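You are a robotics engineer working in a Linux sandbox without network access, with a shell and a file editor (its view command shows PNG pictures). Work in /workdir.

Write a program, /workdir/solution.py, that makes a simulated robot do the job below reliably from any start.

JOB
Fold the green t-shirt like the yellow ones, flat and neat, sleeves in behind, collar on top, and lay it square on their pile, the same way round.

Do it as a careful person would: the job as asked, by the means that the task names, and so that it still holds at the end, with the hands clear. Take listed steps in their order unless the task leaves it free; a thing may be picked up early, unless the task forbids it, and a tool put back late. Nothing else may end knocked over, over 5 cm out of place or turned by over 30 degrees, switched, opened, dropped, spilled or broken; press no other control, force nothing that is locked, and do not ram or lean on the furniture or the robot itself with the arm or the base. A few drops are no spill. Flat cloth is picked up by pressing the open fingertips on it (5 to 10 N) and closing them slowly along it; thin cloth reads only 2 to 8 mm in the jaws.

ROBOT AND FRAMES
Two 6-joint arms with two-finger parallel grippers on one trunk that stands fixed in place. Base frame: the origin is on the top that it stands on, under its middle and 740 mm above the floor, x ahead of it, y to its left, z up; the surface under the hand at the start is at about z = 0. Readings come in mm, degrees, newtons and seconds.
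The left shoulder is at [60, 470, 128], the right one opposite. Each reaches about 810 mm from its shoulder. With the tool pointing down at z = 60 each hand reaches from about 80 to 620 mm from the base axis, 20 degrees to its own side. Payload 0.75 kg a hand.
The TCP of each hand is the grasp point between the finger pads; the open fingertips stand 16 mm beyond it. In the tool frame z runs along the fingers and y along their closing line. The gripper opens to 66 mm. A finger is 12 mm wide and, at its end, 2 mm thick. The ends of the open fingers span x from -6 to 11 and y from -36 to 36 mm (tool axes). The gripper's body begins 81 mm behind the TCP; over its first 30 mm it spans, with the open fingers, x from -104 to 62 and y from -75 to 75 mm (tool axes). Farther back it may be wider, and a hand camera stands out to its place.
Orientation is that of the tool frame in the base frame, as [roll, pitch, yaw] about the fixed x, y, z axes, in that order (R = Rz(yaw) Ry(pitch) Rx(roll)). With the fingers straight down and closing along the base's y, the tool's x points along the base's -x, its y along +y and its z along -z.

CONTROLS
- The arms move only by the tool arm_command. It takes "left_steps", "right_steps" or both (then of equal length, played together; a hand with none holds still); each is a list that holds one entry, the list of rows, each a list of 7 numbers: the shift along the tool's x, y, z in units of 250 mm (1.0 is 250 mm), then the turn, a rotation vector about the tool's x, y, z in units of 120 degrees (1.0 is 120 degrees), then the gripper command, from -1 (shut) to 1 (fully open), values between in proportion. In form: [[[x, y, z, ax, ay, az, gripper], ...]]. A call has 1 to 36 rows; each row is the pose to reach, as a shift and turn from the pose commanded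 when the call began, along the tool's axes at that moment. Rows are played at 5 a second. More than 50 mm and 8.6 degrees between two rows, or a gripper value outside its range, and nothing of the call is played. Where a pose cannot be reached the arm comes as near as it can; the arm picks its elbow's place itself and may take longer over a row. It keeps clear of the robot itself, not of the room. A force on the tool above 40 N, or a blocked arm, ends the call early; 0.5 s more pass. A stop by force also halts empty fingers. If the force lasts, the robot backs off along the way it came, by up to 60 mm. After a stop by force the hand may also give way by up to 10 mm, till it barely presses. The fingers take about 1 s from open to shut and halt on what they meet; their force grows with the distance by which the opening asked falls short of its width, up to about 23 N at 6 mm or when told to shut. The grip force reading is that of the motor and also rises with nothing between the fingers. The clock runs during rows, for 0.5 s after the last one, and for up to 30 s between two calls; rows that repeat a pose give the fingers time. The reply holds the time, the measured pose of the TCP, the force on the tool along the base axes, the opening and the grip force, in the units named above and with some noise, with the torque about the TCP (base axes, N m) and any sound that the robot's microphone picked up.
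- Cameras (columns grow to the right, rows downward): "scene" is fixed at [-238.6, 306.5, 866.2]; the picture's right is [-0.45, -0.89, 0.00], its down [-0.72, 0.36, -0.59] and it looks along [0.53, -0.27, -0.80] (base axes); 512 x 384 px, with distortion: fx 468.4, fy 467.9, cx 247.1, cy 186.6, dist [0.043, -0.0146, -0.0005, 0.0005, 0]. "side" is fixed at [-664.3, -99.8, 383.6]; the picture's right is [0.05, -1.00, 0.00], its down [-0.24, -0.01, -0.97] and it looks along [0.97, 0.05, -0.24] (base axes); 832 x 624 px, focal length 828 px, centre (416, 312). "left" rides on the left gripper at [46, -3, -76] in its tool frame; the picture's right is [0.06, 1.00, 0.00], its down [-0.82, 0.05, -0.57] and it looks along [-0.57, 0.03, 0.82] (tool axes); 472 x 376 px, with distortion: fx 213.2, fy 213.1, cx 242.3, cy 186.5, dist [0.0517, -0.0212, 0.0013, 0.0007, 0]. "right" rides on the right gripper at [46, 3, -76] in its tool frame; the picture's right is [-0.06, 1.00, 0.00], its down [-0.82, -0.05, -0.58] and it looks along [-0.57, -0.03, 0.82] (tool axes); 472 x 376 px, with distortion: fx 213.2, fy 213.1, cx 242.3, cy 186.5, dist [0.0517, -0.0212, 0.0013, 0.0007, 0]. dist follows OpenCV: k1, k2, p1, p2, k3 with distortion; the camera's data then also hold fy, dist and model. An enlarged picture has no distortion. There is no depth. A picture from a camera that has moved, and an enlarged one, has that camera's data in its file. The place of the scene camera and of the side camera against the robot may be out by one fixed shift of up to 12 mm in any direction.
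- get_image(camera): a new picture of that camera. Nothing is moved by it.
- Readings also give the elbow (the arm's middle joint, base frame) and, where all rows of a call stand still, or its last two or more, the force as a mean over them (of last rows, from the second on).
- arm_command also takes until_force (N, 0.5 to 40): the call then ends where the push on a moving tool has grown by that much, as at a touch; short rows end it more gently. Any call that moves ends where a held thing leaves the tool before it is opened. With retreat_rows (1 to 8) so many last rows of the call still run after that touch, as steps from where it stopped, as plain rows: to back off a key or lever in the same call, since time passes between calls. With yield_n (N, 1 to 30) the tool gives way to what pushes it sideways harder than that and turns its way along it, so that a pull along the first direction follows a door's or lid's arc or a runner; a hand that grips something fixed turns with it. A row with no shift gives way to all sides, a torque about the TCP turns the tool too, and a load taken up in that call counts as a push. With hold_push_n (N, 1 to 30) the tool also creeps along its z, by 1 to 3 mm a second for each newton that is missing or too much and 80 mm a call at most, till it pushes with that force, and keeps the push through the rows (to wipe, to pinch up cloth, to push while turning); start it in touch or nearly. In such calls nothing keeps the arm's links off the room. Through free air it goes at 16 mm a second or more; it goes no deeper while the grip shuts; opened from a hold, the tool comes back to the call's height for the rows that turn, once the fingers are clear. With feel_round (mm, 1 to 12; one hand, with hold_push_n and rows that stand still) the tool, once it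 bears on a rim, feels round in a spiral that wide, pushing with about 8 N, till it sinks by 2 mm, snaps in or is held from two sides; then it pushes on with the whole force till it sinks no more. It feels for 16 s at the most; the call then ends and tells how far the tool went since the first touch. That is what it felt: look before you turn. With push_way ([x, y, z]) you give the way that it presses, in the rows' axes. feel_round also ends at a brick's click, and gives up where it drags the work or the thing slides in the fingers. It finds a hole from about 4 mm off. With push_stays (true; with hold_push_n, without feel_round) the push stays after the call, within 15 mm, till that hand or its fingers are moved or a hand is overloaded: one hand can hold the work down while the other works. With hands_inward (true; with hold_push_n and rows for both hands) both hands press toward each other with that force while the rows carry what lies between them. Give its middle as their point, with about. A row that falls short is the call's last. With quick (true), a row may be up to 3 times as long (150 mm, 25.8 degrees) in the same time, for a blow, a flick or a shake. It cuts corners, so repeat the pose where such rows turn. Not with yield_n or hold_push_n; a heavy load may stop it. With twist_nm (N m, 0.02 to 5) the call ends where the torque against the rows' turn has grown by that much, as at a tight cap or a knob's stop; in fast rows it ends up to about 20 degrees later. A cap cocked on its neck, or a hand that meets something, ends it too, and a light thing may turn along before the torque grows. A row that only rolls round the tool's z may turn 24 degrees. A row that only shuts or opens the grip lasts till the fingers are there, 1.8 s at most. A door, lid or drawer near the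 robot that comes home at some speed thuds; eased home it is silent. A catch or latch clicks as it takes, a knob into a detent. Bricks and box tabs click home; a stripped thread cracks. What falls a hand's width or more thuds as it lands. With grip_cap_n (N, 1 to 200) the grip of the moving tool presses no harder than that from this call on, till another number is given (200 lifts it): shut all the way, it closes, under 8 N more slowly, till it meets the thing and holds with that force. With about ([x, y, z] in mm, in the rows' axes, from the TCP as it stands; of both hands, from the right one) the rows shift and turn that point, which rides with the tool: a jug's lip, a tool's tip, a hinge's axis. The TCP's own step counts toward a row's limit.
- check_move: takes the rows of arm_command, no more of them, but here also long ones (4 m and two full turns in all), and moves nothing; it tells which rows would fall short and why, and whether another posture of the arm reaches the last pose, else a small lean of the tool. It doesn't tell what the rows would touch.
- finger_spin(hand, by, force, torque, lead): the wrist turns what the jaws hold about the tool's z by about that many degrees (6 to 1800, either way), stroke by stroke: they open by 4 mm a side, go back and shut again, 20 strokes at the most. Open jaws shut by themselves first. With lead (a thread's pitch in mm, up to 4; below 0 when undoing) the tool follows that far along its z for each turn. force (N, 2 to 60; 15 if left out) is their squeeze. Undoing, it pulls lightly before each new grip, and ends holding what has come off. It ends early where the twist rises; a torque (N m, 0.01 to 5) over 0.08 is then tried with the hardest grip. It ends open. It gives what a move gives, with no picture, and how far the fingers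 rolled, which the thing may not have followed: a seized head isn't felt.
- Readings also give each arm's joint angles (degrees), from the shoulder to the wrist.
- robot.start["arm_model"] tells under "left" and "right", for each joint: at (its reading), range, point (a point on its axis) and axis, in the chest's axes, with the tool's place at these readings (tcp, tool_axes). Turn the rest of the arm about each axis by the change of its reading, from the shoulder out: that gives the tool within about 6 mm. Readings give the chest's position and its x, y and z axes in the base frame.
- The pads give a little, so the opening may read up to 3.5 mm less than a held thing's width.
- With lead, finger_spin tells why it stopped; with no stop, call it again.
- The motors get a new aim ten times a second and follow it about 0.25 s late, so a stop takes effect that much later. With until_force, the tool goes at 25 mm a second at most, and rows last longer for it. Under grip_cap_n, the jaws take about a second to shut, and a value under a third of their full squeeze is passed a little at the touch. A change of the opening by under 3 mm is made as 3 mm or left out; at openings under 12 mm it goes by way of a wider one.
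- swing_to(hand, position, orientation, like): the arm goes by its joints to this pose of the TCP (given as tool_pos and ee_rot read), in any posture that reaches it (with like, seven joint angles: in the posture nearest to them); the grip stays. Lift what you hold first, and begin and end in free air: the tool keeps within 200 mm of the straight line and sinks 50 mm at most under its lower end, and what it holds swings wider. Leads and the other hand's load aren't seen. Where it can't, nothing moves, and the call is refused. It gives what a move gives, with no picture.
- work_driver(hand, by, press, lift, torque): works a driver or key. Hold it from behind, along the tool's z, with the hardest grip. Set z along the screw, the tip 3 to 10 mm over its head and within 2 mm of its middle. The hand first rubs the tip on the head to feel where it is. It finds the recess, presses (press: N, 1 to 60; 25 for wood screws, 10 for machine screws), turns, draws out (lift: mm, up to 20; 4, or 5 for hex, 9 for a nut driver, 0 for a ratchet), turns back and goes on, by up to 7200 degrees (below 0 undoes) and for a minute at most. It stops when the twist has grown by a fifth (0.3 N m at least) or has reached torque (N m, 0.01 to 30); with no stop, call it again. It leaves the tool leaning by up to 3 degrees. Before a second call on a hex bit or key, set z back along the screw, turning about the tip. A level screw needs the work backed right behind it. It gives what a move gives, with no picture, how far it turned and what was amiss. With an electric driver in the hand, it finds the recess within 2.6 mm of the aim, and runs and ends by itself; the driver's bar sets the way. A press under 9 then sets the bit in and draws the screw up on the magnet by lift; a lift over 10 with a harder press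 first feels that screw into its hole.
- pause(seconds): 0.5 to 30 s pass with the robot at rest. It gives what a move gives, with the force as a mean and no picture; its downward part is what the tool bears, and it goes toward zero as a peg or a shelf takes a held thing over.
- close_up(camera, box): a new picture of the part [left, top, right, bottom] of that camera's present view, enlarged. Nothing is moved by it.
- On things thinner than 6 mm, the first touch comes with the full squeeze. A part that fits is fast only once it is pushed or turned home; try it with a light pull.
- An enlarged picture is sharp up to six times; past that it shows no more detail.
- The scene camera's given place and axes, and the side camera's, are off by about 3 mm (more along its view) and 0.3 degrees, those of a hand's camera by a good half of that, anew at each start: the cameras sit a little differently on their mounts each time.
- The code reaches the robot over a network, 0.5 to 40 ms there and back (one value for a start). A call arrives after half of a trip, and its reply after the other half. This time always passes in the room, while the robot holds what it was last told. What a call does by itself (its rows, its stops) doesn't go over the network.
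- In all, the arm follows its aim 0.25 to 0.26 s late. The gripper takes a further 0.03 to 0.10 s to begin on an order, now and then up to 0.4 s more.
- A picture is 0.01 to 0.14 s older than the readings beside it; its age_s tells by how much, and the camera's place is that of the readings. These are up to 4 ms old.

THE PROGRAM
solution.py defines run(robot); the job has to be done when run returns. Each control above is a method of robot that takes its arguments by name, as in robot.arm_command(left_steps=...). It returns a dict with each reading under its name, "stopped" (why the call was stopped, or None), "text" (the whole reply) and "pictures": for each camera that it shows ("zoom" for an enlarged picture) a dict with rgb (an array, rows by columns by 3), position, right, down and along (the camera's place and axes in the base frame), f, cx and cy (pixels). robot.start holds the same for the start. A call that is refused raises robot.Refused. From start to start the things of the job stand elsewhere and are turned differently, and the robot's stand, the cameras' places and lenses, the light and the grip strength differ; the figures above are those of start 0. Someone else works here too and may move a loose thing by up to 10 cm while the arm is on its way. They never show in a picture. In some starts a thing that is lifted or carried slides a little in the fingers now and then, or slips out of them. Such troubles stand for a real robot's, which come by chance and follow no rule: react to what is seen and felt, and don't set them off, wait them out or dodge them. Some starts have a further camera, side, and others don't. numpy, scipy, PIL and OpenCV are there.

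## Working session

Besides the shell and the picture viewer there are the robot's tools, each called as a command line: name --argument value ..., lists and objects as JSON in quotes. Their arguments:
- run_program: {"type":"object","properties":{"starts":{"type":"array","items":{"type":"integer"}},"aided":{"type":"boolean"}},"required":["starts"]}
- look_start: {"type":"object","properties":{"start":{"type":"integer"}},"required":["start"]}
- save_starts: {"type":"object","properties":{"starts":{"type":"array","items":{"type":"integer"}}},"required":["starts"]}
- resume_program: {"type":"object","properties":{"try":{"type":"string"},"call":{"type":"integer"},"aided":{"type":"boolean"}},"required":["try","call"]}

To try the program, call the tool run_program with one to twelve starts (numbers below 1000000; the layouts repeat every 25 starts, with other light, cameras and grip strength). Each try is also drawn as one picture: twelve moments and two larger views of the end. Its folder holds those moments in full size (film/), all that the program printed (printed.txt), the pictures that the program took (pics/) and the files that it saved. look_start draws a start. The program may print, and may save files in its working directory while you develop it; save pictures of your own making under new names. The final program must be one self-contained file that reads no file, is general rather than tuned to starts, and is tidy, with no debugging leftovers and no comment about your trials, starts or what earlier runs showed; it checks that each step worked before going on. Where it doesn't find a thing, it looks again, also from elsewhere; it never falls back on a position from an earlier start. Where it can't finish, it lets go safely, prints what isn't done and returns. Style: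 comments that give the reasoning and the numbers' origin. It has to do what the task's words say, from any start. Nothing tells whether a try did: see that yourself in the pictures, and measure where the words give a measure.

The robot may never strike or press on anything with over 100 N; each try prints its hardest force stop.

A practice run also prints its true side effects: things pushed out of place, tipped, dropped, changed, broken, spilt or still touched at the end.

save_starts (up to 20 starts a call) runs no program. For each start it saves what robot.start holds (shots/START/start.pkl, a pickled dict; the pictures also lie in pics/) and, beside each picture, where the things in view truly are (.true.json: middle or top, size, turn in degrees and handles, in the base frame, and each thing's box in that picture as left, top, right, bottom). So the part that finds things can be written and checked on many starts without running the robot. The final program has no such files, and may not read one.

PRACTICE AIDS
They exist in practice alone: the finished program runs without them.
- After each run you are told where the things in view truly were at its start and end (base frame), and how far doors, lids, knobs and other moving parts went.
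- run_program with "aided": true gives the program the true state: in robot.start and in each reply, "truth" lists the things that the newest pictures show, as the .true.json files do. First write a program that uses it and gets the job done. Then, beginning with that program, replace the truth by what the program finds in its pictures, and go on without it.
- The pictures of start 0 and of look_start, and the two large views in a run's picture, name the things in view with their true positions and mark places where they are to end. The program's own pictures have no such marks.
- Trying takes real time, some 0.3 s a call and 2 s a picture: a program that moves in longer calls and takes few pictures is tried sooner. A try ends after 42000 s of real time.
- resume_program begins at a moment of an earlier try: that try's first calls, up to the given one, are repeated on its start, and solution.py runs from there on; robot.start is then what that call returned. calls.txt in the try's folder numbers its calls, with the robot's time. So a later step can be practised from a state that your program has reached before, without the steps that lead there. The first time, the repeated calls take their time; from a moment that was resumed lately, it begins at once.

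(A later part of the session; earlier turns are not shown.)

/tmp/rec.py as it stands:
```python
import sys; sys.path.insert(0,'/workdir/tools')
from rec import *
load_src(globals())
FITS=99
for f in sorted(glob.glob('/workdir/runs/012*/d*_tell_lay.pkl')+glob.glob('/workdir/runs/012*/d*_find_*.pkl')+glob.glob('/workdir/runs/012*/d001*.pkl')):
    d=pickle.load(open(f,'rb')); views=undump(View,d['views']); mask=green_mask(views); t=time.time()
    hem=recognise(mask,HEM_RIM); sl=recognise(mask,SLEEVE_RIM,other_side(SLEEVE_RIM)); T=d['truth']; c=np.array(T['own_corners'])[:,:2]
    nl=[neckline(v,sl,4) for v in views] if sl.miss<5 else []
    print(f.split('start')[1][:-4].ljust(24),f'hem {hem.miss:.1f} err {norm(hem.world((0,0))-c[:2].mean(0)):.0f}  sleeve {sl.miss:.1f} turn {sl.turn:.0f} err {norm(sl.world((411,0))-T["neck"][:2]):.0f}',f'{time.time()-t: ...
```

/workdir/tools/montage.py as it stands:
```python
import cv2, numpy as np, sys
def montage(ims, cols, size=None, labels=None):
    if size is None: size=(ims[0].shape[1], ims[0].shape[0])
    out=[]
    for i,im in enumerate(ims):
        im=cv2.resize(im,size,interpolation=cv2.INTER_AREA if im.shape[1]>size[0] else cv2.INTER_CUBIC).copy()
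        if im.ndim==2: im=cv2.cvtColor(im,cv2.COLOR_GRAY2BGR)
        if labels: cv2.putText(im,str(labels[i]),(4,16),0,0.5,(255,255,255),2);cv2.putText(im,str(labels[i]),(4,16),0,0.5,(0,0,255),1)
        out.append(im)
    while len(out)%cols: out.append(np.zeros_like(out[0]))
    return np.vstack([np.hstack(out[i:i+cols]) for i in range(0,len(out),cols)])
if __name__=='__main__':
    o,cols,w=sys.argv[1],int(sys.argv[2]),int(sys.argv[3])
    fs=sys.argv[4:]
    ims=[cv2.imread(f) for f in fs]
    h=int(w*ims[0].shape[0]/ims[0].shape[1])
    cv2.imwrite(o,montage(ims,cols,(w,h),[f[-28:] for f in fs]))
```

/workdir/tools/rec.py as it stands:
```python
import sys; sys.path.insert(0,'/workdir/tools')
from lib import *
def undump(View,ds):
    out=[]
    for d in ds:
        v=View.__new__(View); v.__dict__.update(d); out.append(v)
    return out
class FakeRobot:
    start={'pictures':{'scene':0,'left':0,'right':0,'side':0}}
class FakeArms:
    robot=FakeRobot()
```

```bash
cd /workdir; cat src/b_kin.py src/f_room.py; cat dev/hooks.py dev/var3.py
```

```text
# ---------------------------------------------------------------- kinematics
# Lengths and joint ranges are those of robot.start["arm_model"]. The upper arm is bent, so the
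# line from shoulder to elbow leans 11.3 degrees more than the shoulder joint reads.
SHOULDER = {h: np.array([60., 470. * SIDE[h], 128.]) for h in HANDS}
UPPER_ARM, FOREARM, HAND, CRANK = 305.9, 300., 200., 11.3
# The elbow is kept 20 degrees short of straight, where the arm would crawl.
JOINT_MIN = np.array([-175, -104, 22, -175, -105, -175])
JOINT_MAX = np.array([175, 70, 178, 175, 126, 175])
OPEN, FINGERTIP = 66., 16.    # full opening; how far the fingertips stand beyond the TCP


def rot_y(degrees):
    c, s = unit(degrees)
    return np.array([[c, 0, s], [0, 1, 0], [-s, 0, c]])


def rot_z(degrees):
    c, s = unit(degrees)
    return np.array([[c, -s, 0], [s, c, 0], [0, 0, 1]])


def forward(hand, q):
    """TCP and tool axes (as columns) at the joint angles q."""
    base = rot_z(q[0])
    fore = base @ rot_y(q[1] + q[2])
    axes = fore @ rot_z(q[3]) @ rot_y(q[4]) @ rot_z(q[5])
    elbow = SHOULDER[hand] + UPPER_ARM * (base @ rot_y(q[1] + CRANK))[:, 2]
    return elbow + FOREARM * fore[:, 2] + HAND * axes[:, 2], axes


def inverse(hand, pos, axes):
    """Joint angles (elbow up) for a pose of the TCP, or None where it is out of reach."""
    wrist = pos - HAND * axes[:, 2] - SHOULDER[hand]
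    out = np.hypot(wrist[0], wrist[1])
    span = np.hypot(out, wrist[2])
    if not 60 < span < UPPER_ARM + FOREARM:
        return None
    at_shoulder = np.arccos((UPPER_ARM ** 2 + span ** 2 - FOREARM ** 2) / (2 * UPPER_ARM * span))
    at_elbow = np.arccos((UPPER_ARM ** 2 + FOREARM ** 2 - span ** 2) / (2 * UPPER_ARM * FOREARM))
    q0 = heading(wrist)
    q1 = np.degrees(np.arctan2(out, wrist[2]) - at_shoulder) - CRANK
    q2 = 180 - np.degrees(at_elbow) + CRANK
    rest = (rot_z(q0) @ rot_y(q1 + q2)).T @ axes
    q3 = wrap(heading(rest[:2, 2]), 180)
    rest = rot_z(q3).T @ rest
    return np.array([q0, q1, q2, q3, heading(rest[[2, 0], 2]), heading(rest[1, [1, 0]])])


def in_reach(q):
    """Whether these joint angles exist and keep 2 degrees off the stops."""
    return q is not None and min((q - JOINT_MIN).min(), (JOINT_MAX - q).min()) > 2


def joint_angles(hand, reading):
    """The six moving joints as forward() counts them; the left arm's rolls read mirrored."""
    q = np.array(reading[hand + '_joint angles'], float)[[0, 1, 3, 4, 5, 6]]
    q[[0, 3, 5]] *= -SIDE[hand]
    return q


def azimuth(hand, pos):
    return heading(np.subtract(pos[:2], SHOULDER[hand][:2]))


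def turned(axes, rotvec_degrees):
    return cv2.Rodrigues(np.radians(np.float64(rotvec_degrees)))[0] @ axes


def tool_axes(yaw, lean=(0, 0)):
    """Fingers down and closing across the heading yaw, then leant by so many degrees to x and y."""
    return turned(rot_z(yaw) @ rot_y(180), (lean[1], -lean[0], 0))


# ------------------------------------------------------------------ the room
# Balls (x, y, z, radius in the tool frame) that hold fingers, rail, camera, bracket and wrist.
BALLS = np.array([(0, 0, -8, 24), (0, 22, -48, 24), (0, -22, -48, 24), (0, 48, -100, 30),
                  (0, -48, -100, 30), (36, 0, -100, 32), (-40, 0, -100, 32), (-80, 0, -100, 28),
                  (0, 0, -150, 45), (0, 0, -200, 48)], float)
# The robot's mast leans back from a post at the origin. Radii and heights as the cameras show them.
MAST, MAST_SLOPE, POST, POST_TOP, ARM_FOOT, BASKET_RIM = 28., .33, 48., 110., 115., 75.
# How far from its shoulder a hand gets: upright, to pinch, and leaning, to put cloth down.
REACH, LONG_REACH = 610., 700.


def body(hand, q):
    """Middles and radii of the balls round a hand and its forearm at the joint angles q."""
    tcp, axes = forward(hand, q)
    wrist, along = tcp - HAND * axes[:, 2], (rot_z(q[0]) @ rot_y(q[1] + q[2]))[:, 2]
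    forearm = wrist - np.outer((60, 120, 180, 240), along)
    return np.vstack([tcp + BALLS[:, :3] @ axes.T, forearm]), np.r_[BALLS[:, 3], [42] * 4]


def gap_between(one, other):
    return (norm(one[0][:, None] - other[0]) - one[1][:, None] - other[1]).min()


class Room:
    """What the shirt and the hands must keep clear of: wall, basket, pile and the robot's feet."""

    def __init__(self, views):
        self.far, self.pile = far_edge(views), Pile(views)
        self.to_basket = np.full((len(MAP_X), len(MAP_Y)), 1000.)
        self.update(views)

    def update(self, views):
        """Find the basket in these views, and map the free part of the table anew."""
        ahead = (abs(MAP_X - (self.far + 150) / 2) < (self.far - 150) / 2)[:, None]
        pale = np.uint8((fuse(views, paleness, BASKET_RIM - 20) > .3) & ahead)
        patch = largest(cv2.morphologyEx(pale, cv2.MORPH_CLOSE, np.ones((9, 9), np.uint8)), 21)
        if patch.any():
            self.to_basket = signed_distance(filled(cv2.convexHull(np.float32(spots(patch)))[:, 0]))
        table = plane(MAP_X, MAP_Y, 0)[..., :2]
        self.to_pile = signed_distance(filled(self.pile.outline(4)))
        # Behind the robot's post the table may end.
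        self.free = np.min([self.to_basket, self.to_pile, self.far - table[..., 0], table[..., 0] + POST,
                            norm(table) - POST] + [norm(table - SHOULDER[h][:2]) - ARM_FOOT for h in HANDS], 0)

    def ground(self, xy):
        """Height of what the cloth lies on at this point."""
        return self.pile.top if lookup(self.to_pile, [xy])[0] < 0 else 0.

    def clearance(self, balls):
        """How far a body keeps off wall, basket and mast, and all but its fingers off pile and table."""
        middles, radii = balls
        xy, z = middles[:, :2], middles[:, 2]
        mast = np.hypot(xy[:, 0] + MAST_SLOPE * np.maximum(z - POST_TOP, 0), xy[:, 1]) - MAST
        solid = np.min([self.far + 12 - xy[:, 0], np.maximum(lookup(self.to_basket, xy), z - BASKET_RIM),
                        np.maximum(norm(xy) - POST, z - POST_TOP), mast], 0)
        below = np.minimum(np.maximum(lookup(self.to_pile, xy), z - self.pile.top), z)
        return min((solid - radii).min(), (below - radii)[3:].min())

    def access(self, hand, xy, reach=REACH):
        """By how many mm points on the table lie within the part where this hand can work."""
        out = norm(xy - SHOULDER[hand][:2])
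        return np.min([reach - out, out - ARM_FOOT - 40, self.far - 50 - xy[..., 0], norm(xy) - POST - 25,
                       lookup(self.to_basket, xy) - 50], 0)

    def place(self, outline, visits, headings, curtain=()):
        """Origin and heading that give an outline the most room, with its visits in reach.

        A visit is a hand, a point in the outline's frame and that hand's reach there. Where the cloth
        hangs down before it is laid (the line curtain), it must be ahead of the mast.
        """
        rim = along(np.vstack([outline, outline[:1]]), 30)
        cover = np.vstack([rim] + [rim.mean(0) + part * (rim[::2] - rim.mean(0)) for part in (.25, .6)])
        origins = plane(np.arange(90, self.far, 7.5), np.arange(-400, 400, 7.5), 0)[..., :2].reshape(-1, 2)
        options = []
        for turn in headings:
            margins = [lookup(self.free, origins[:, None] + placed(cover, 0, turn)).min(1)]
            # Cloth may brush a thing but a hand must get there: its margins count double.
            margins += [2 * self.access(hand, origins + placed(point, 0, turn), reach)
                        for hand, point, reach in visits]
            if len(curtain):
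                hanging = origins[:, None] + placed(along(curtain, 30), 0, turn)
                margins.append(np.maximum(hanging[..., 0], abs(hanging[..., 1])).min(1) - POST)
            score = -special.logsumexp(-np.array(margins) / 10, axis=0)    # a soft minimum
            options.append((score.max(), turn, score.argmax()))
        _, turn, best = max(options)
        return Lie(origins[best].astype(float), turn)
# ---- development hooks
import pickle, time, os, re, functools
np.set_printoptions(precision=0, suppress=True, linewidth=250)
LOG = open('log.txt', 'w'); T0 = time.time(); DEV = {'robot': None, 'n': 0, 'truth': None, 'depth': 0, 'folder': None}
_m = re.search(r'start(\d+)', os.getcwd()); START = int(_m.group(1)) if _m else 0
def log(*a): print(*a, file=LOG, flush=True)
def now(): return DEV['folder'].arms.reading['time'] if DEV['folder'] else 0
def note_truth(r):
    for t in r.get('truth') or []:
        if 'green' in t['name']: DEV['truth'] = t
        elif 'yellow' in t['name'] and t['centre'][2] > 25: DEV['pile'] = t
def tstr():
    t = DEV['truth']
    return '' if not t else f"corners {np.round(t['own_corners']).astype(int).tolist()} neck {np.round(t['neck']).astype(int).tolist()} open {t.get('lies_open')} top {t.get('top_z')}"
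class Spy:
    def __init__(s, robot): s.r = robot; s.start = robot.start; s.Refused = robot.Refused; s.calls = 0
    def arm_command(s, **k):
        if time.time() - T0 > CAP: raise TimeUp
        k.update(EXTRA); t = time.time(); r = s.r.arm_command(**k); s.calls += 1
        n = len(next(v for q, v in k.items() if q.endswith('steps'))[0])
        log('  ' * DEV['depth'] + f"#{s.calls} t={r['time']:.1f} rows {n} real {time.time() - t:.0f}", *(f"{h[0]} {np.round(r[h + '_tool_pos'])} w {r[h + '_gripper_width']} g {r[h + '_grip_force']} Fz {r[h + '_ft_force'][2]:.0f}" for h in HANDS if h + '_steps' in k), r['stopped'] or '')
        s.last = k; return r
    def get_image(s, camera):
        r = s.r.get_image(camera=camera); s.calls += 1; note_truth(r); return r
EXTRA = {}; CAP = 8000
class TimeUp(Exception): pass
def dump(tag, **k):
    f = DEV['folder']; DEV['n'] += 1
    pickle.dump(dict(tag=tag, t=now(), truth=DEV['truth'], pile=DEV.get('pile'), views=[dict(vars(v)) for v in f.views], **k), open(f"d{DEV['n']:03d}_{tag}.pkl", 'wb'))
def snap(tag):
    f = DEV['folder']; DEV['n'] += 1
    ims = [f.robot.get_image(camera=c)['pictures'][c]['rgb'] for c in ('scene', 'side') if c in f.robot.start['pictures']]
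    ims = [cv2.resize(i, (i.shape[1] * 624 // i.shape[0], 624)) for i in ims]
    cv2.imwrite(f"s{DEV['n']:03d}_{tag}.jpg", np.hstack(ims)[..., ::-1]); log('  ' * DEV['depth'] + f"SNAP {DEV['n']} {tag}", tstr())
STACK = []
def plain(v):
    if isinstance(v, Lie): return ('lie', v.origin, v.turn, getattr(v, 'rim', None))
    if isinstance(v, (tuple, list)): return [plain(x) for x in v]
    if isinstance(v, np.ndarray) and v.size > 12: return v
    return v
def brief(v):
    if isinstance(v, Lie): return f'Lie({np.round(v.origin)},{v.turn:.1f},m{getattr(v, "miss", 0):.1f})'
    if isinstance(v, Pose): return f'P({np.round(v.tip)},y{v.yaw:.0f},l{np.round(v.lean)})'
    if isinstance(v, dict): return '{' + ','.join(f'{k}:{brief(x)}' for k, x in v.items()) + '}'
    if isinstance(v, (tuple, list)): return '(' + ','.join(brief(x) for x in v) + ')'
    if isinstance(v, np.ndarray): return str(np.round(v)) if v.size <= 12 else f'area {v.sum() * CELL ** 2:.0f}' if v.dtype == bool else f'abs50/90/max {np.percentile(abs(v), (50, 90, 100))}'
    if isinstance(v, (float, np.floating)): return f'{v:.1f}'
    return 'fn' if callable(v) else type(v).__name__ if isinstance(v, View) else str(v)
STAGES = {'take_far_corners', 'lay_diagonal', 'lay_by', 'fold_sides', 'stack', 'inspect'}
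def save_state(name, args):
    f = DEV['folder']; A = f.arms
    if not hasattr(f, 'robot'): return
    room = dict(vars(f.room)); room['pile'] = dict(vars(f.room.pile))
    pickle.dump(dict(stage=name, t=now(), args=plain(args), errors=f.errors, room=room, views=[dict(vars(v)) for v in f.views], commanded=A.commanded, offsets=A.offsets,
                     pose={h: vars(p) for h, p in A.pose.items()}, reading={k: v for k, v in A.reading.items() if k != 'pictures'}), open(f'state{f.robot.calls:03d}_{name}.pkl', 'wb'))
def trace(cls, name, dumps=False):
    fn = getattr(cls, name)
    @functools.wraps(fn)
    def wrapped(self, *a, **k):
        if isinstance(self, Skills): DEV['folder'] = self
        if name in STAGES: save_state(name, a)
        log('  ' * DEV['depth'] + f'> {name}', brief(a), f't={now():.0f} real={time.time() - T0:.0f}'); DEV['depth'] += 1; STACK.append(name); out = None
        try:
            out = fn(self, *a, **k); return out
        except Setback as e:
            if not getattr(e, 'seen', 0): e.seen = 1; log('  ' * DEV['depth'] + 'SETBACK', e)
            raise
        finally:
            DEV['depth'] -= 1; STACK.pop()
            if out is not None: log('  ' * DEV['depth'] + f'< {name}', brief(out))
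            if dumps: dump(name, out=plain(out), args=[plain(x) for x in a if isinstance(x, (Lie, np.ndarray))], poses={h: vars(p) for h, p in DEV['folder'].arms.pose.items()})
    setattr(cls, name, wrapped)
for _n, _f in list(vars(Folder).items()):
    if callable(_f): trace(Folder, _n, _n in ('find_ends', 'front_up', 'find_strip', 'inspect'))
for _n in ('get_bearings', 'pinch', 'nip', 'release', 'guide', 'carry'): trace(Skills, _n, _n in ('get_bearings', 'pinch'))
_move = Arms.move
def _snapping_move(self, *legs, **k):
    try: return _move(self, *legs, **k)
    finally:
        if STACK and STACK[-1] in SNAP_IN or STACK and STACK[-1] == 'nip' and any(self.pose[h].opening == 0 and h in legs[-1] for h in HANDS) and 'step' in legs[-1]: snap([s for s in STACK if s not in ('guide', 'lay', 'pinch')][-1]); log('  ' * DEV['depth'] + 'POSES', brief(self.pose), 'TIPS', *(np.round(self.tip(h)) for h in HANDS))
Arms.move = _snapping_move
SNAP_IN = {'guide', 'release'}
_run = run
def run(robot):
    note_truth(robot.start); variant()
    try: _run(Spy(robot))
    except TimeUp: log('TIME UP')
    snap('end'); f = DEV['folder']; log('PILE', vars(f.room.pile), DEV.get('pile')); log('END', now(), time.time() - T0, DEV['truth'])
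def variant(): pass
# ---- aided stand-ins and variants
_seen_front = Folder.front_up
def _front_up(self, neck):
    seen = _seen_front(self, neck); c = np.array(DEV['truth']['own_corners'])[:, :2]
    up = norm(c[0] - neck.world(HEM)) < norm(c[1] - neck.world(HEM)); log('FRONT UP', up, 'seen', seen, [v.camera[0] + f'{x:.2f}' for v in self.views for x in [neckline(v, neck, CLOTH)] if x is not None]); return up
Folder.front_up = _front_up
CAP = 8200
STARTS = [300, 301, 302, 303, 304, 310, 313, 314, 317, 319, 322, 323]
def variant():
    global CLOSING, PEEL, EDGE_IN, GRIP_B
    k = STARTS.index(START) if START in STARTS else 0
    CLOSING = (90., 90., 0.)[k % 3]; PEEL = (0., 110.)[k % 2]; EDGE_IN = (17., 17., 30., 30.)[k % 4]; GRIP_B = (130., 115., 142.)[k // 4]
    log('VARIANT', CLOSING, PEEL, EDGE_IN, GRIP_B)
```

```bash
cd /workdir; cat src/d_view.py src/e_see.py; ls runs | tr '\n' ' '; ls tools exp
```

```text
# ------------------------------------------------------------------- cameras
class View:
    """One picture and the place of its camera."""

    def __init__(self, camera, picture, reading):
        self.camera, self.rgb = camera, picture['rgb']
        self.focal = np.array([picture['f'], picture.get('fy') or picture['f']], float)
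        self.centre = np.array([picture['cx'], picture['cy']], float)
        self.dist = np.array(np.zeros(5) if picture.get('dist') is None else picture['dist'], float)
        self.given = (np.array(picture['position'], float),
                      np.array([picture[k] for k in ('right', 'down', 'along')], float).T)
        self.pos, self.axes = self.given
        self.clear = np.ones(self.rgb.shape[:2], np.uint8)
        if camera in HANDS:
            self.joints = joint_angles(camera, reading)
            tcp, tool = forward(camera, self.joints)
            self.mount = tool.T @ (self.pos - tcp), tool.T @ self.axes
            self.hide_fingers(reading[camera + '_gripper_width'])

    def hide_fingers(self, opening):
        """Blank the hand's own fingers: two wedges from the fingertips to the picture's rim."""
        rows, cols = self.clear.shape
        offset, axes = self.mount
        for side in (-1, 1):
            tip = (np.array([0, side * (opening / 2 - 7), 16]) - offset) @ axes
            u, v = tip[:2] / tip[2] * self.focal + self.centre - (0, 26)
            inner = u + side * 0.3 * (rows - v) * (opening > 15)
            wedge = [(u, v), (u + side * cols, v + 10), (u + side * cols, rows), (inner, rows)]
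            cv2.fillPoly(self.clear, [np.int32(wedge)], 0)

    def correct(self, error):
        """Place the camera by its error: turn (3), shift (3) and the arm's joint offsets (6)."""
        pos, axes = self.given
        if self.camera in HANDS:
            tcp, tool = forward(self.camera, self.joints + error[6:])
            pos, axes = tcp + tool @ self.mount[0], tool @ self.mount[1]
        self.pos = pos + axes @ error[3:6]
        self.axes = axes @ turned(np.eye(3), error[:3])

    def pixels(self, points):
        """Where points show in the picture; far outside it for those that are not in view."""
        p = ((points - self.pos) @ self.axes).astype(np.float32)
        depth = np.maximum(p[..., 2], 1)
        x, y = p[..., 0] / depth, p[..., 1] / depth
        r2 = np.minimum(x * x + y * y, 9)
        k1, k2, p1, p2, k3 = self.dist.astype(np.float32)
        gain = 1 + r2 * (k1 + r2 * (k2 + r2 * k3))
        uv = np.stack([x * gain + 2 * p1 * x * y + p2 * (r2 + 2 * x * x),
                       y * gain + 2 * p2 * x * y + p1 * (r2 + 2 * y * y)], -1)
        uv = (uv * self.focal + self.centre).astype(np.float32)
        uv[(p[..., 2] < 1) | (r2 > 2.6)] = -1000    # beyond the corners the lens model folds back
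        return uv

    def rays(self, uv):
        """Unit rays through pixels, in the camera's own axes."""
        matrix = np.array([[self.focal[0], 0, self.centre[0]],
                           [0, self.focal[1], self.centre[1]], [0, 0, 1]])
        xy = cv2.undistortPoints(np.float64(uv).reshape(-1, 1, 2), matrix, self.dist).reshape(-1, 2)
        ray = np.c_[xy, np.ones(len(xy))]
        return ray / norm(ray)[:, None]

    def sample(self, points):
        """The colours at a grid of points, and which of these points are in the clear picture."""
        uv = self.pixels(points)
        rgb = cv2.remap(self.rgb, uv, None, cv2.INTER_LINEAR, borderMode=cv2.BORDER_REPLICATE)
        return rgb.astype(np.float32), cv2.remap(self.clear, uv, None, cv2.INTER_NEAREST) > 0


def plane(xs, ys, zs):
    """A grid of points; one of the three coordinates is a single number."""
    return np.stack(np.meshgrid(xs, ys, zs, indexing='ij'), -1).squeeze().astype(np.float32)


def landmarks(view, grid):
    """SIFT features of a view that is first flattened on a plane, so that all views look alike."""
    rgb, seen = view.sample(grid)
    seen = cv2.erode(np.uint8(seen & (rgb.max(-1) > 40)), np.ones((7, 7), np.uint8))
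    # Blue shows wood grain and mortar best; the logarithm evens out the cameras' brightness.
    grey = np.uint8(np.clip(70 * np.log(rgb @ np.float32([.15, .3, .75]) + 10) - 140, 0, 255))
    keys, looks = cv2.SIFT_create(600, contrastThreshold=0.008).detectAndCompute(grey, seen)
    if len(keys) < 3:
        return None
    spots = np.float32([k.pt for k in keys])[:, None]
    points = cv2.remap(grid, spots, None, cv2.INTER_LINEAR)[:, 0]
    return points, view.rays(view.pixels(points)), looks


def matches(views, grid, gate):
    """Pairs of like features at most gate apart on the plane: view, view, ray, ray in each row."""
    marks = [(i, m) for i, m in enumerate(landmarks(v, grid) for v in views) if m]
    found = [np.zeros((0, 8))]
    for n, (i, (points_i, rays_i, looks_i)) in enumerate(marks):
        for j, (points_j, rays_j, looks_j) in marks[:n]:
            unlike = (looks_i ** 2).sum(1)[:, None] + (looks_j ** 2).sum(1) - 2 * looks_i @ looks_j.T
            apart = (points_i ** 2).sum(1)[:, None] + (points_j ** 2).sum(1) - 2 * points_i @ points_j.T
            unlike[apart > gate ** 2] = 1e6
            best = unlike.argmin(1)
            first, second = np.partition(unlike, 1, axis=1)[:, :2].T
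            # Lowe's ratio test (0.7, squared), and each must be the other's best match.
            ok = (first < 0.5 * second) & (first < 220 ** 2)
            ok &= unlike.argmin(0)[best] == np.arange(len(best))
            found.append(np.c_[np.tile((i, j), (ok.sum(), 1)), rays_i[ok], rays_j[best[ok]]])
    return np.vstack(found)


def calibrate(views, wall):
    """Find each camera's error (see View.correct) by making all views agree with each other.

    The hands' cameras are turned by degrees against their readings, which is centimetres on the
    table. A constant offset in each joint explains that, and it tells where the fingers truly are.
    """
    cameras = sorted({v.camera for v in views})
    # Spreads to be expected: mounts as the robot's data give them, joints as far as they are off.
    hand = [.2] * 3 + [1.5] * 3 + [1.2, .7, .7, 3, 3, 4]
    fixed = [.25] * 3 + [5.] * 3
    spreads = [hand if c in HANDS else fixed for c in cameras]
    cuts, spread = np.cumsum([len(s) for s in spreads]), np.r_[np.concatenate(spreads), 30.]

    def apply(x):
        errors = dict(zip(cameras, np.split(x, cuts)))
        for view in views:
            view.correct(errors[view.camera])
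        return errors

    def misfit(x, pairs, on_wall):
        """How far, as an angle in hand-camera pixels, the two rays of each pair miss each other."""
        apply(x)
        pos, axes = np.array([v.pos for v in views]), np.array([v.axes for v in views])
        i, j = pairs[:, :2].astype(int).T
        a = np.einsum('nij,nj->ni', axes[i], pairs[:, 2:5])
        b = np.einsum('nij,nj->ni', axes[j], pairs[:, 5:8])
        base = pos[j] - pos[i]
        skew = (base * np.cross(a, b)).sum(1) / np.sqrt(
            (np.cross(base, a) ** 2 + np.cross(base, b) ** 2).sum(1) + 1)
        # Features on the wall must also meet in its plane; those on the table may be at any height.
        far_a = (wall + x[-1] - pos[i, 0]) / np.maximum(a[:, 0], .05)
        far_b = (wall + x[-1] - pos[j, 0]) / np.maximum(b[:, 0], .05)
        gap = (a * far_a[:, None] - b * far_b[:, None] - base)[:, 1:]
        gap *= (2 * np.clip(np.minimum(a[:, 0], b[:, 0]), .3, 1) / (far_a + far_b))[:, None]
        return 213 * np.where(on_wall[:, None], gap, np.c_[skew, 0 * skew])

    x = np.zeros(len(spread))
    # A second round on the corrected views needs only a narrow gate, which keeps like bricks apart.
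    for gate, scales in ((110, (20, 20, 10, 10, 5, 5, 3, 3, 2, 2)), (25, (3, 2, 1.5, 1.5, 1, 1))):
        apply(x)
        across = np.arange(-800, 800, 2.5)
        behind = matches(views, plane(wall + x[-1], across, np.arange(0, 600, 2.5)), gate)
        below = matches(views, plane(np.arange(-200, wall, 2.5), across, 10), gate + 15)
        pairs = np.vstack([behind, below])
        on_wall = np.arange(len(pairs)) < len(behind)
        for scale in scales:    # Gauss-Newton; false matches lose weight as the scale narrows
            miss = misfit(x, pairs, on_wall)
            slope = np.stack([(misfit(x + step, pairs, on_wall) - miss).ravel() / 1e-3
                              for step in 1e-3 * np.eye(len(x))], 1)
            weight = np.repeat((1 + (norm(miss) / scale) ** 2) ** -2, 2) / max(scale, 1.5) ** 2
            x -= np.linalg.solve(slope.T @ (slope * weight[:, None]) + np.diag(spread ** -2),
                                 slope.T @ (weight * miss.ravel()) + x / spread ** 2)
    agreeing = int((norm(misfit(x, pairs, on_wall)) < 1).sum())
    return apply(x), agreeing


# -------------------------------------------------------------------- seeing
CELL = 2.5    # mm; about what a hand camera resolves from 450 mm up
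MAP_X, MAP_Y = np.arange(-160, 800, CELL), np.arange(-560, 660, CELL)


def cells(points):
    """Row and column of plane points in a map of the table."""
    return (np.asarray(points, float) - (MAP_X[0], MAP_Y[0])) / CELL


def spots(mask):
    """The plane points of the set cells of a map."""
    return np.argwhere(mask) * CELL + (MAP_X[0], MAP_Y[0])


def outline_of(mask):
    return spots(mask & ~ndimage.binary_erosion(mask))


def lookup(table_map, points):
    return ndimage.map_coordinates(table_map, np.moveaxis(cells(points), -1, 0), order=1, mode='nearest')


def filled(polygon):
    mask = np.zeros((len(MAP_X), len(MAP_Y)), np.uint8)
    cv2.fillPoly(mask, [np.int32(np.round(16 * cells(polygon)[:, ::-1]))], 1, shift=4)
    return mask > 0


def signed_distance(mask):
    """mm to the outline of a mask, below zero inside it."""
    outside, inside = (cv2.distanceTransform(np.uint8(m), cv2.DIST_L2, cv2.DIST_MASK_PRECISE)
                       for m in (~mask, mask))
    return CELL * np.where(mask, .5 - inside, outside - .5)


def largest(mask, thinnest=3, share=1.):
    """The largest patch of a mask and those with at least that share of its area.

    They come without holes and without parts thinner than so many cells.
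    """
    mask = cv2.morphologyEx(np.uint8(mask), cv2.MORPH_OPEN, np.ones((thinnest, thinnest), np.uint8))
    outlines = cv2.findContours(mask, cv2.RETR_EXTERNAL, cv2.CHAIN_APPROX_SIMPLE)[0]
    areas = [cv2.contourArea(outline) for outline in outlines]
    kept = [outline for outline, area in zip(outlines, areas) if area >= share * max(areas)]
    return cv2.drawContours(np.zeros_like(mask), kept, -1, 1, -1) > 0


def tone(rgb):
    """Hue (0 red, 1 yellow), less its rise with brightness. It parts table, wall and yellow shirts."""
    return (rgb[..., 1] - rgb[..., 2]) / np.maximum(rgb[..., 0] - rgb[..., 2], 1) - 0.0016 * rgb[..., 0]


def saturation(rgb):
    return 1 - rgb.min(-1) / np.maximum(rgb.max(-1), 1)


def table_look(view):
    """Tone and saturation of the table in a view: cast and exposure differ from picture to picture."""
    rgb, seen = view.sample(plane(np.arange(-50, 560, 10), np.arange(-400, 400, 10), 0))
    wood = rgb[seen & (saturation(rgb) > .3) & (rgb[..., 0] > np.maximum(rgb[..., 1], 100))]
    # Below the median, since a part of these samples may lie on the yellow shirts.
    return (np.percentile(tone(wood), 40), np.median(saturation(wood))) if len(wood) > 50 else None


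def greenness(rgb, table=None):
    """+1 on the shirt, -1 off it: nothing else on the table is more green than both red and blue."""
    excess = (rgb[..., 1] - np.maximum(rgb[..., 0], rgb[..., 2] + 3)) / (rgb[..., 1] + 10)
    return np.clip(excess / 0.08, -1, 1)


def yellowness(rgb, table):
    """The yellow shirts' tone lies 0.13 to 0.2 above the table's; dark pixels have no sure tone."""
    score = np.clip((tone(rgb) - table[0] - 0.08) / 0.03, -1, 1)
    vivid = (saturation(rgb) > 0.65 * table[1]) & (rgb[..., 0] > np.maximum(rgb[..., 1], 110))
    return np.where(vivid, score, -1)


def paleness(rgb, table):
    """The basket has less than half the table's saturation."""
    return np.where((saturation(rgb) < 0.62 * table[1]) & (rgb[..., 0] >= rgb[..., 1] - 5), 1., -1.)


def bareness(rgb, table):
    """The wall's tone lies 0.12 below the table's, and the wall is darker."""
    return np.clip((tone(rgb) + 0.0016 * (rgb[..., 0] - 200) - table[0] + 0.12) / 0.04, -1, 1)


def fuse(views, measure, height):
    """A map of a measure (-1 to 1) on the level plane at that height; 0 where nothing was seen."""
    grid = plane(MAP_X, MAP_Y, height)
    total, weights = np.zeros(grid.shape[:2], np.float32), 1e-5
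    for view in views:
        table = table_look(view)
        if table is None and measure is not greenness:
            continue
        rgb, seen = view.sample(grid)
        score = measure(rgb, table)
        # The robot is black or dark grey: it hides the table rather than tells about it.
        bright = rgb.max(-1)
        robot = (bright < 30) | ((bright < 110) & (saturation(rgb) < .3)) | (rgb[..., 2] > rgb[..., 1])
        seen &= ~(robot & (score < .5))
        # Near and steep views count most: they are the sharpest and err least with height.
        ray = grid - np.float32(view.pos)
        far2 = (ray * ray).sum(-1)
        weight = seen * (view.focal[0] ** 2 * ray[..., 2] ** 4 / far2 ** 3) ** 1.5
        total, weights = total + weight * score, weights + weight
    return np.float32(total / weights)


def far_edge(views):
    """x of the table's far edge, where the wall begins."""
    profile = fuse(views, bareness, 0)[:, abs(MAP_Y + 80) < 260].mean(1)
    return MAP_X[np.cumsum(profile * (MAP_X > 350)).argmax()]


def shading(view, grid):
    """Fine shading without the overall brightness, and where it is in view."""
    rgb, seen = view.sample(grid)
    light = np.log(rgb.sum(-1) + 20)
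    return cv2.GaussianBlur(light, (0, 0), 1) - cv2.GaussianBlur(light, (0, 0), 4), seen


class Pile:
    """The top yellow shirt: middle, heading of its collar, length, width and the height of its top."""

    def __init__(self, views, known=None):
        self.top = known.top if known else 40.
        self.find_outline(views)
        if known:
            self.heading = known.heading + wrap(self.heading - known.heading, 180)
            return
        steep = [v for v in views if v.camera in HANDS
                 and norm(v.pos[:2] - self.middle) < 1.2 * (v.pos[2] - self.top)]
        self.top = max(np.arange(15., 100, 2), key=lambda z: self.agreement(steep, z))
        self.find_outline(views)
        # The collar is the only marked shading on the shirt.
        marks, count = 0, 1e-3
        for texture, seen in (shading(view, self.grid(self.top)) for view in steep):
            seen = ndimage.binary_erosion(seen, iterations=6, border_value=1)
            marks, count = marks + (abs(texture) * seen).sum(1), count + seen.sum(1)
        ends = np.array_split(marks / count, 3) if steep else [np.zeros(1)] * 3
        if ends[0].mean() > ends[2].mean():
            self.heading = wrap(self.heading + 180)

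    def find_outline(self, views):
        yellow = fuse(views, yellowness, self.top)
        core = largest(cv2.GaussianBlur(yellow, (0, 0), 1) > 0, 15)
        # The core is free of streaks of light grain; the collar's tips lie within 15 mm of it.
        points = spots(largest((yellow > 0) & (signed_distance(core) < 15)))
        if len(points) * CELL ** 2 < 100 ** 2:
            raise Setback('the yellow pile is not in view')
        _, size, turn = cv2.minAreaRect(np.float32(points))
        self.heading = wrap(turn + 90 * (size[1] > size[0]), 180)
        low, high = np.percentile(placed(points, 0, -self.heading), (.3, 99.7), axis=0)
        self.middle = placed((low + high) / 2, 0, self.heading)
        self.length, self.width = high - low + CELL

    def grid(self, height):
        """Points on the shirt, 25 mm in from its edges."""
        half = np.array([self.length, self.width]) / 2 - 25
        grid = plane(np.arange(-half[0], half[0], 1.5), np.arange(-half[1], half[1], 1.5), height)
        grid[..., :2] = placed(grid[..., :2], self.middle, self.heading)
        return grid

    def agreement(self, views, height):
        """How well the views' shading coincides at that height; it is best at the true top."""
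        layers = [np.clip(texture, -.05, .05) * seen
                  for texture, seen in (shading(v, self.grid(height)) for v in views)]
        return (sum(layers) ** 2 - sum(layer ** 2 for layer in layers)).sum() if layers else 0

    def outline(self, margin=0.):
        half = np.array([self.length, self.width]) / 2 + margin
        return placed(half * [(1, 1), (-1, 1), (-1, -1), (1, -1)], self.middle, self.heading)
002_start1 004_start1 005_start0 005_start1 005_start19 005_start2 005_start5 005_start8 006_start12 006_start14 006_start15 006_start18 006_start19 006_start21 006_start22 006_start23 006_start25 006_start5 006_start8 006_start9 007_start0 008_start10 008_start11 008_start13 008_start16 008_start17 008_start20 008_start24 008_start27 008_start3 008_start4 008_start6 008_start7 009_start100 009_start101 009_start102 009_start103 009_start104 009_start105 009_start106 009_start107 009_start109 009_start115 009_start116 009_start121 010_start100 011_start101 012_start200 012_start201 012_start202 012_start203 012_start206 012_start207 012_start208 012_start209 012_start211 012_start212 012_start214 012_start218 013_start300 013_start301 013_start302 013_start303 013_start304 013_start310 013_start313 013_start314 013_start317 013_start319 013_start322 013_start323 exp:
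base0.py
base1.py
kin.py
layouts.py

tools:
after.py
ba.py
build.py
cam.py
colours.py
dry.py
kin_all.sh
lib.py
montage.py
necks.py
nips.py
pick.py
places.py
rec.py
sfm.py
sheet.py
shots.py
sim.py
story.sh
templ.py
top.py
truth.py
```

```bash
cd /workdir; cat tools/story.sh tools/top.py tools/sheet.py tools/after.py; ls runs/013_start319 | head -100; bash tools/story.sh 013 | head -250
```

```text
#!/bin/bash
# story.sh RUN : stage lines of each start
for d in runs/$1_start*; do echo "== $d $(grep VARIANT $d/log.txt)"; grep -E '^ *(> (take_corner|trail|lay_diag|lay_by|fold_sides|stack|inspect|let_go)|< (find_ends)|SETBACK|FRONT|TIME|END)' $d/log.txt | sed -E 's/^ *//; s/Lie\(\[[^]]*\],([-0-9]+)\.[0-9],/(\1 /g; s/ \{.*//; s/> lay_by.*\[ *([0-9]+)\. .* t=/lay_by\1 t=/; s/> ([a-z_]*) \(.*\) t=/\1 t=/; s/ real=[0-9]*//; s/< find_ends/ends/; s/None/-/g; s/,False//' | cut -c1-60 | tr '\n' '|' ; echo; done
"""top.py out cols files...: fused top views of dumps, with the true corners."""
import sys; sys.path.insert(0,'/workdir/tools')
from rec import *
import os
load_src(globals())
from montage import montage
def ortho(views,xs,ys,z=4,power=3):
    grid=plane(xs,ys,z); tot=0; W=1e-30
    for v in views:
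        rgb,seen=v.sample(grid); b=rgb.max(-1); robot=(b<30)|((b<110)&(saturation(rgb)<.3))|(rgb[...,2]>rgb[...,1]); seen&=~(robot&(greenness(rgb)<.5))
        ray=grid-np.float32(v.pos); f2=(ray*ray).sum(-1); w=seen*np.float64(v.focal[0]**2*ray[...,2]**4/f2**3)**power; tot=tot+w[...,None]*rgb; W=W+w
    return np.uint8(np.clip(tot/W[...,None]*1.25,0,255))
def draw(f,res=1.3,box=eval(os.environ.get("BOX","(20,700,-400,420)"))):
    d=pickle.load(open(f,'rb')); views=undump(View,d['views']); xs,ys=np.arange(box[1],box[0],-res),np.arange(box[3],box[2],-res)
    im=ortho(views,xs,ys)[...,::-1].copy(); px=lambda p:tuple(np.int32([(box[3]-p[1])/res,(box[1]-p[0])/res]).tolist())
    t=d['truth']
    if t:
        for i,c in enumerate(t['own_corners']+[t['neck']]): cv2.circle(im,px(c),3,(0,0,255),-1); cv2.putText(im,'0123n'[i],px(np.add(c[:2],(0,-6))),0,.6,(255,255,255),2)
    cv2.putText(im,f.split('start')[-1][:-4],(5,22),0,.7,(255,255,255),2); return im
if __name__=='__main__':
    ims=[draw(f) for f in sys.argv[3:]]; c=int(sys.argv[2]); w=min(1900//c,900); cv2.imwrite(sys.argv[1],montage(ims,c,(w,w*ims[0].shape[0]//ims[0].shape[1])))
"""sheet.py RUNDIR first last [cols]: the scene part of the snapshots, cropped and labelled."""
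import sys,glob,cv2,numpy as np,os
sys.path.insert(0,'/workdir/tools')
from montage import montage
d=sys.argv[1]; a,b=int(sys.argv[2]),int(sys.argv[3]); cols=int(sys.argv[4]) if len(sys.argv)>4 else 4
ims=[]
for f in sorted(glob.glob(d+'/s0*.jpg')):
    n=int(os.path.basename(f)[1:4])
    if a<=n<=b:
        im=cv2.imread(f)[:,:832].copy(); cv2.putText(im,os.path.basename(f)[1:-4],(8,30),0,1,(255,255,255),2); ims.append(im)
w=1900//cols; cv2.imwrite('/workdir/view/sheet.jpg',montage(ims,cols,(w,w*3//4)))
"""after.py RUN regex : dumps of the find_ends that follow a stage matching the regex"""
import sys,glob,re
for d in sorted(glob.glob(f'/workdir/runs/{sys.argv[1]}_start*')):
    fs=sorted(glob.glob(d+'/d*_find_ends.pkl')); n=-1; last=''
    for l in open(d+'/log.txt'):
        l=l.strip()
        if re.match(r'> (lay_by|lay_diagonal|let_go)',l): last=l
        if l.startswith('> find_ends'):
            n+=1
            if re.search(sys.argv[2],last) and n<len(fs): print(fs[n])
calls.txt
d001_get_bearings.pkl
d002_find_ends.pkl
d004_pinch.pkl
d008_pinch.pkl
d014_pinch.pkl
d018_find_ends.pkl
d020_pinch.pkl
d024_find_ends.pkl
d026_pinch.pkl
d030_pinch.pkl
d034_find_ends.pkl
d036_pinch.pkl
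d040_find_ends.pkl
d042_pinch.pkl
d046_pinch.pkl
d052_pinch.pkl
d058_pinch.pkl
d062_find_ends.pkl
d064_pinch.pkl
d069_find_ends.pkl
d071_pinch.pkl
d075_find_ends.pkl
d076_front_up.pkl
d078_pinch.pkl
film
film.png
log.txt
pics
printed.txt
s003_nip.jpg
s005_trail.jpg
s006_trail.jpg
s007_nip.jpg
s009_take_far_corners.jpg
s010_release.jpg
s011_trail.jpg
s012_trail.jpg
s013_nip.jpg
s015_carry.jpg
s016_lay_diagonal.jpg
s017_release.jpg
s019_nip.jpg
s021_carry.jpg
s022_lay_by.jpg
s023_release.jpg
s025_nip.jpg
s027_trail.jpg
s028_trail.jpg
s029_nip.jpg
s031_carry.jpg
s032_lay_diagonal.jpg
s033_release.jpg
s035_nip.jpg
s037_carry.jpg
s038_lay_by.jpg
s039_release.jpg
s041_nip.jpg
s043_trail.jpg
s044_trail.jpg
s045_nip.jpg
s047_take_far_corners.jpg
s048_release.jpg
s049_trail.jpg
s050_trail.jpg
s051_nip.jpg
s053_take_far_corners.jpg
s054_release.jpg
s055_trail.jpg
s056_trail.jpg
s057_nip.jpg
s059_carry.jpg
s060_lay_diagonal.jpg
s061_release.jpg
s063_nip.jpg
s065_carry.jpg
s066_lay_by.jpg
s067_release.jpg
s068_release.jpg
s070_nip.jpg
s072_carry.jpg
s073_lay_by.jpg
s074_release.jpg
s077_nip.jpg
s079_carry.jpg
s080_end.jpg
solution.py
state042_take_far_corners.pkl
state083_lay_diagonal.pkl
state099_lay_by.pkl
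state133_take_far_corners.pkl
state150_lay_diagonal.pkl
state166_lay_by.pkl
state200_take_far_corners.pkl
state265_lay_diagonal.pkl
state281_lay_by.pkl
state307_lay_by.pkl
state334_fold_sides.pkl
== runs/013_start300 VARIANT 90.0 0.0 17.0 130.0
ends (-,-)|take_corner t=43|trail t=58|SETBACK the cloth could not be pinched|let_go t=120|ends (-,-)|take_corner t=132|trail t=163|trail t=190|trail t=214|SETBACK no two corners of the shirt were found|let_go t=240|ends (-,-)|take_corner t=247|SETBACK stopped in row 2 (left hand): the force on the tool |let_go t=290|END 295.0 5417.085708141327|
== runs/013_start301 VARIANT 90.0 110.0 17.0 130.0
ends (-,-)|take_corner t=44|trail t=60|lay_diagonal t=79|ends (-,(141 m2.1))|lay_by374 t=94|ends (-,(160 m4.8))|take_corner t=127|trail t=143|lay_diagonal t=163|ends ((6 m1.6),-)|lay_by14 t=178|ends ((136 m1.9),(137 m3.4))|lay_by374 t=208|ends (-,(111 m4.6))|take_corner t=235|trail t=250|lay_diagonal t=269|SETBACK the shirt would not lie flat on its back|let_go t=280|ends (-,-)|take_corner t=285|trail t=304|lay_diagonal t=323|ends (-,-)|take_corner t=338|trail t=353|lay_diagonal t=373|ends (-,-)|take_corner t=388|trail t=405|lay_diagonal t=424|ends (-,-)|take_corner t=440|trail t=455|TIME UP|END 466.1 8230.934833049774|
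== runs/013_start302 VARIANT 0.0 0.0 30.0 130.0
ends (-,-)|take_corner t=43|trail t=60|lay_diagonal t=79|ends (-,(172 m2.2))|lay_by374 t=96|ends (-,(122 m4.0))|take_corner t=127|trail t=143|trail t=172|lay_diagonal t=191|ends (-,-)|take_corner t=208|trail t=223|lay_diagonal t=243|ends (-,(-111 m3.5))|lay_by374 t=257|ends (-,(123 m3.4))|take_corner t=286|trail t=306|lay_diagonal t=324|SETBACK the shirt would not lie flat on its back|let_go t=335|ends (-,-)|take_corner t=341|trail t=357|lay_diagonal t=376|ends (-,-)|take_corner t=391|trail t=406|lay_diagonal t=442|TIME UP|END 450.7 8248.778467655182|
== runs/013_start303 VARIANT 90.0 110.0 30.0 130.0
ends (-,-)|take_corner t=43|trail t=62|trail t=91|lay_diagonal t=113|ends (-,(-150 m2.8))|lay_by374 t=128|ends (-,-)|take_corner t=163|trail t=178|lay_diagonal t=197|ends (-,-)|take_corner t=211|SETBACK the way of a hand is not free|let_go t=221|ends (-,-)|take_corner t=229|SETBACK the way of a hand is not free|let_go t=239|ends (-,-)|take_corner t=246|SETBACK the way of a hand is not free|let_go t=256|END 262.2 4692.468609571457|
== runs/013_start304 VARIANT 90.0 0.0 17.0 115.0
ends (-,-)|take_corner t=44|trail t=61|trail t=87|lay_diagonal t=105|ends (-,(135 m2.4))|lay_by381 t=120|ends (-,(100 m3.2))|take_corner t=148|trail t=163|lay_diagonal t=182|ends (-,-)|take_corner t=196|trail t=213|lay_diagonal t=235|ends (-,(-138 m2.2))|lay_by381 t=253|ends (-,-)|take_corner t=284|trail t=298|lay_diagonal t=318|SETBACK the shirt would not lie flat on its back|let_go t=328|ends (-,-)|take_corner t=334|trail t=351|lay_diagonal t=370|ends (-,-)|take_corner t=385|trail t=405|trail t=432|lay_diagonal t=450|TIME UP|END 459.0 8286.35525894165|
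== runs/013_start310 VARIANT 0.0 110.0 17.0 115.0
ends (-,-)|take_corner t=44|trail t=59|lay_diagonal t=79|ends (-,(174 m1.8))|lay_by381 t=94|SETBACK a hand fell short of its aim|let_go t=102|ends (-,(174 m1.7))|lay_by381 t=108|SETBACK a hand fell short of its aim|let_go t=115|ends (-,(174 m1.7))|lay_by381 t=120|SETBACK a hand fell short of its aim|let_go t=128|END 131.4 2021.6209168434143|
== runs/013_start313 VARIANT 90.0 0.0 30.0 115.0
ends (-,-)|take_corner t=44|trail t=60|SETBACK the cloth could not be pinched|let_go t=121|ends (-,-)|take_corner t=135|trail t=149|trail t=175|lay_diagonal t=194|ends ((35 m1.3),-)|lay_by14 t=212|SETBACK the cloth could not be pinched|let_go t=264|ends ((33 m2.0),-)|lay_by14 t=270|SETBACK the cloth could not be pinched|let_go t=322|END 326.8 6570.850529193878|
== runs/013_start314 VARIANT 90.0 110.0 30.0 115.0
ends (-,-)|take_corner t=45|trail t=60|lay_diagonal t=80|ends (-,(173 m2.0))|lay_by381 t=96|ends (-,-)|take_corner t=127|trail t=142|lay_diagonal t=161|ends (-,-)|take_corner t=178|trail t=193|lay_diagonal t=214|ends ((-28 m3.4),-)|lay_by14 t=230|ends (-,(141 m2.1))|lay_by381 t=258|SETBACK the shirt would not lie flat on its back|let_go t=281|ends (-,-)|take_corner t=286|trail t=302|lay_diagonal t=321|ends (-,(172 m1.5))|lay_by381 t=338|ends (-,-)|take_corner t=367|trail t=381|lay_diagonal t=400|ends (-,(172 m1.6))|lay_by381 t=418|ends (-,-)|take_corner t=453|trail t=472|lay_diagonal t=491|TIME UP|END 495.9 8300.530950784683|
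== runs/013_start317 VARIANT 0.0 0.0 17.0 142.0
ends (-,-)|take_corner t=45|trail t=60|lay_diagonal t=80|ends ((11 m2.1),-)|lay_by14 t=95|ends ((128 m3.8),(128 m3.2))|lay_by369 t=126|ends ((-138 m3.5),-)|lay_by14 t=154|SETBACK the right hand cannot reach [532. 128.   0.]|let_go t=154|ends ((-138 m3.5),-)|lay_by14 t=158|SETBACK the right hand cannot reach [532. 128.   0.]|let_go t=158|ends ((-138 m3.5),-)|lay_by14 t=163|SETBACK the right hand cannot reach [532. 138.   0.]|let_go t=163|END 166.4 3133.789990901947|
== runs/013_start319 VARIANT 90.0 110.0 17.0 142.0
ends (-,-)|take_corner t=44|trail t=59|trail t=84|lay_diagonal t=103|ends (-,(-139 m1.8))|lay_by369 t=121|ends (-,(108 m4.3))|take_corner t=150|trail t=166|lay_diagonal t=184|ends (-,(145 m2.6))|lay_by369 t=198|ends (-,-)|take_corner t=224|trail t=239|trail t=271|trail t=306|lay_diagonal t=325|ends (-,(-133 m2.6))|lay_by369 t=340|SETBACK the shirt would not lie flat on its back|let_go t=363|ends (-,(-39 m4.4))|lay_by369 t=369|ends ((-41 m2.8),(-48 m3.1),True)|FRONT UP True seen True ['s0.07', 'l0.07', 'r0.05', 'l0.07',|fold_sides t=403|TIME UP|END 411.9 8268.646423101425|
== runs/013_start322 VARIANT 90.0 0.0 30.0 142.0
ends (-,-)|take_corner t=44|trail t=64|SETBACK the cloth could not be pinched|let_go t=131|ends (-,-)|take_corner t=145|trail t=159|SETBACK a corner of the shirt is not where it should be|let_go t=168|ends (-,-)|take_corner t=181|trail t=194|SETBACK the right hand cannot reach [234. 299.   0.]|let_go t=204|END 214.5 4570.979311704636|
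== runs/013_start323 VARIANT 0.0 110.0 30.0 142.0
ends (-,-)|take_corner t=43|trail t=59|lay_diagonal t=77|ends (-,(136 m1.6))|lay_by369 t=93|ends (-,(113 m4.1))|take_corner t=121|trail t=136|lay_diagonal t=155|ends (-,(134 m2.3))|lay_by369 t=170|ends (-,(163 m4.4))|take_corner t=197|trail t=211|lay_diagonal t=231|ends ((-61 m4.0),-)|lay_by14 t=247|SETBACK the shirt would not lie flat on its back|let_go t=273|ends ((130 m3.7),(135 m3.3))|lay_by369 t=280|SETBACK stopped in row 5 (left hand): the force on the tool |let_go t=287|ends ((130 m3.4),(136 m3.3))|lay_by369 t=292|ends (-,(100 m4.1))|take_corner t=320|trail t=334|lay_diagonal t=352|ends (-,-)|take_corner t=366|trail t=382|lay_diagonal t=401|ends (-,(-138 m1.7))|lay_by369 t=416|ends (-,(154 m4.4))|take_corner t=446|trail t=461|lay_diagonal t=479|TIME UP|END 493.0 8204.454843759537|
```

```bash
cd /workdir; python3 tools/top.py view/t.jpg 4 $(python3 tools/after.py 013 'lay_by.*3[6-8][0-9]\. ' | head -12); echo done
```

```text
done
```

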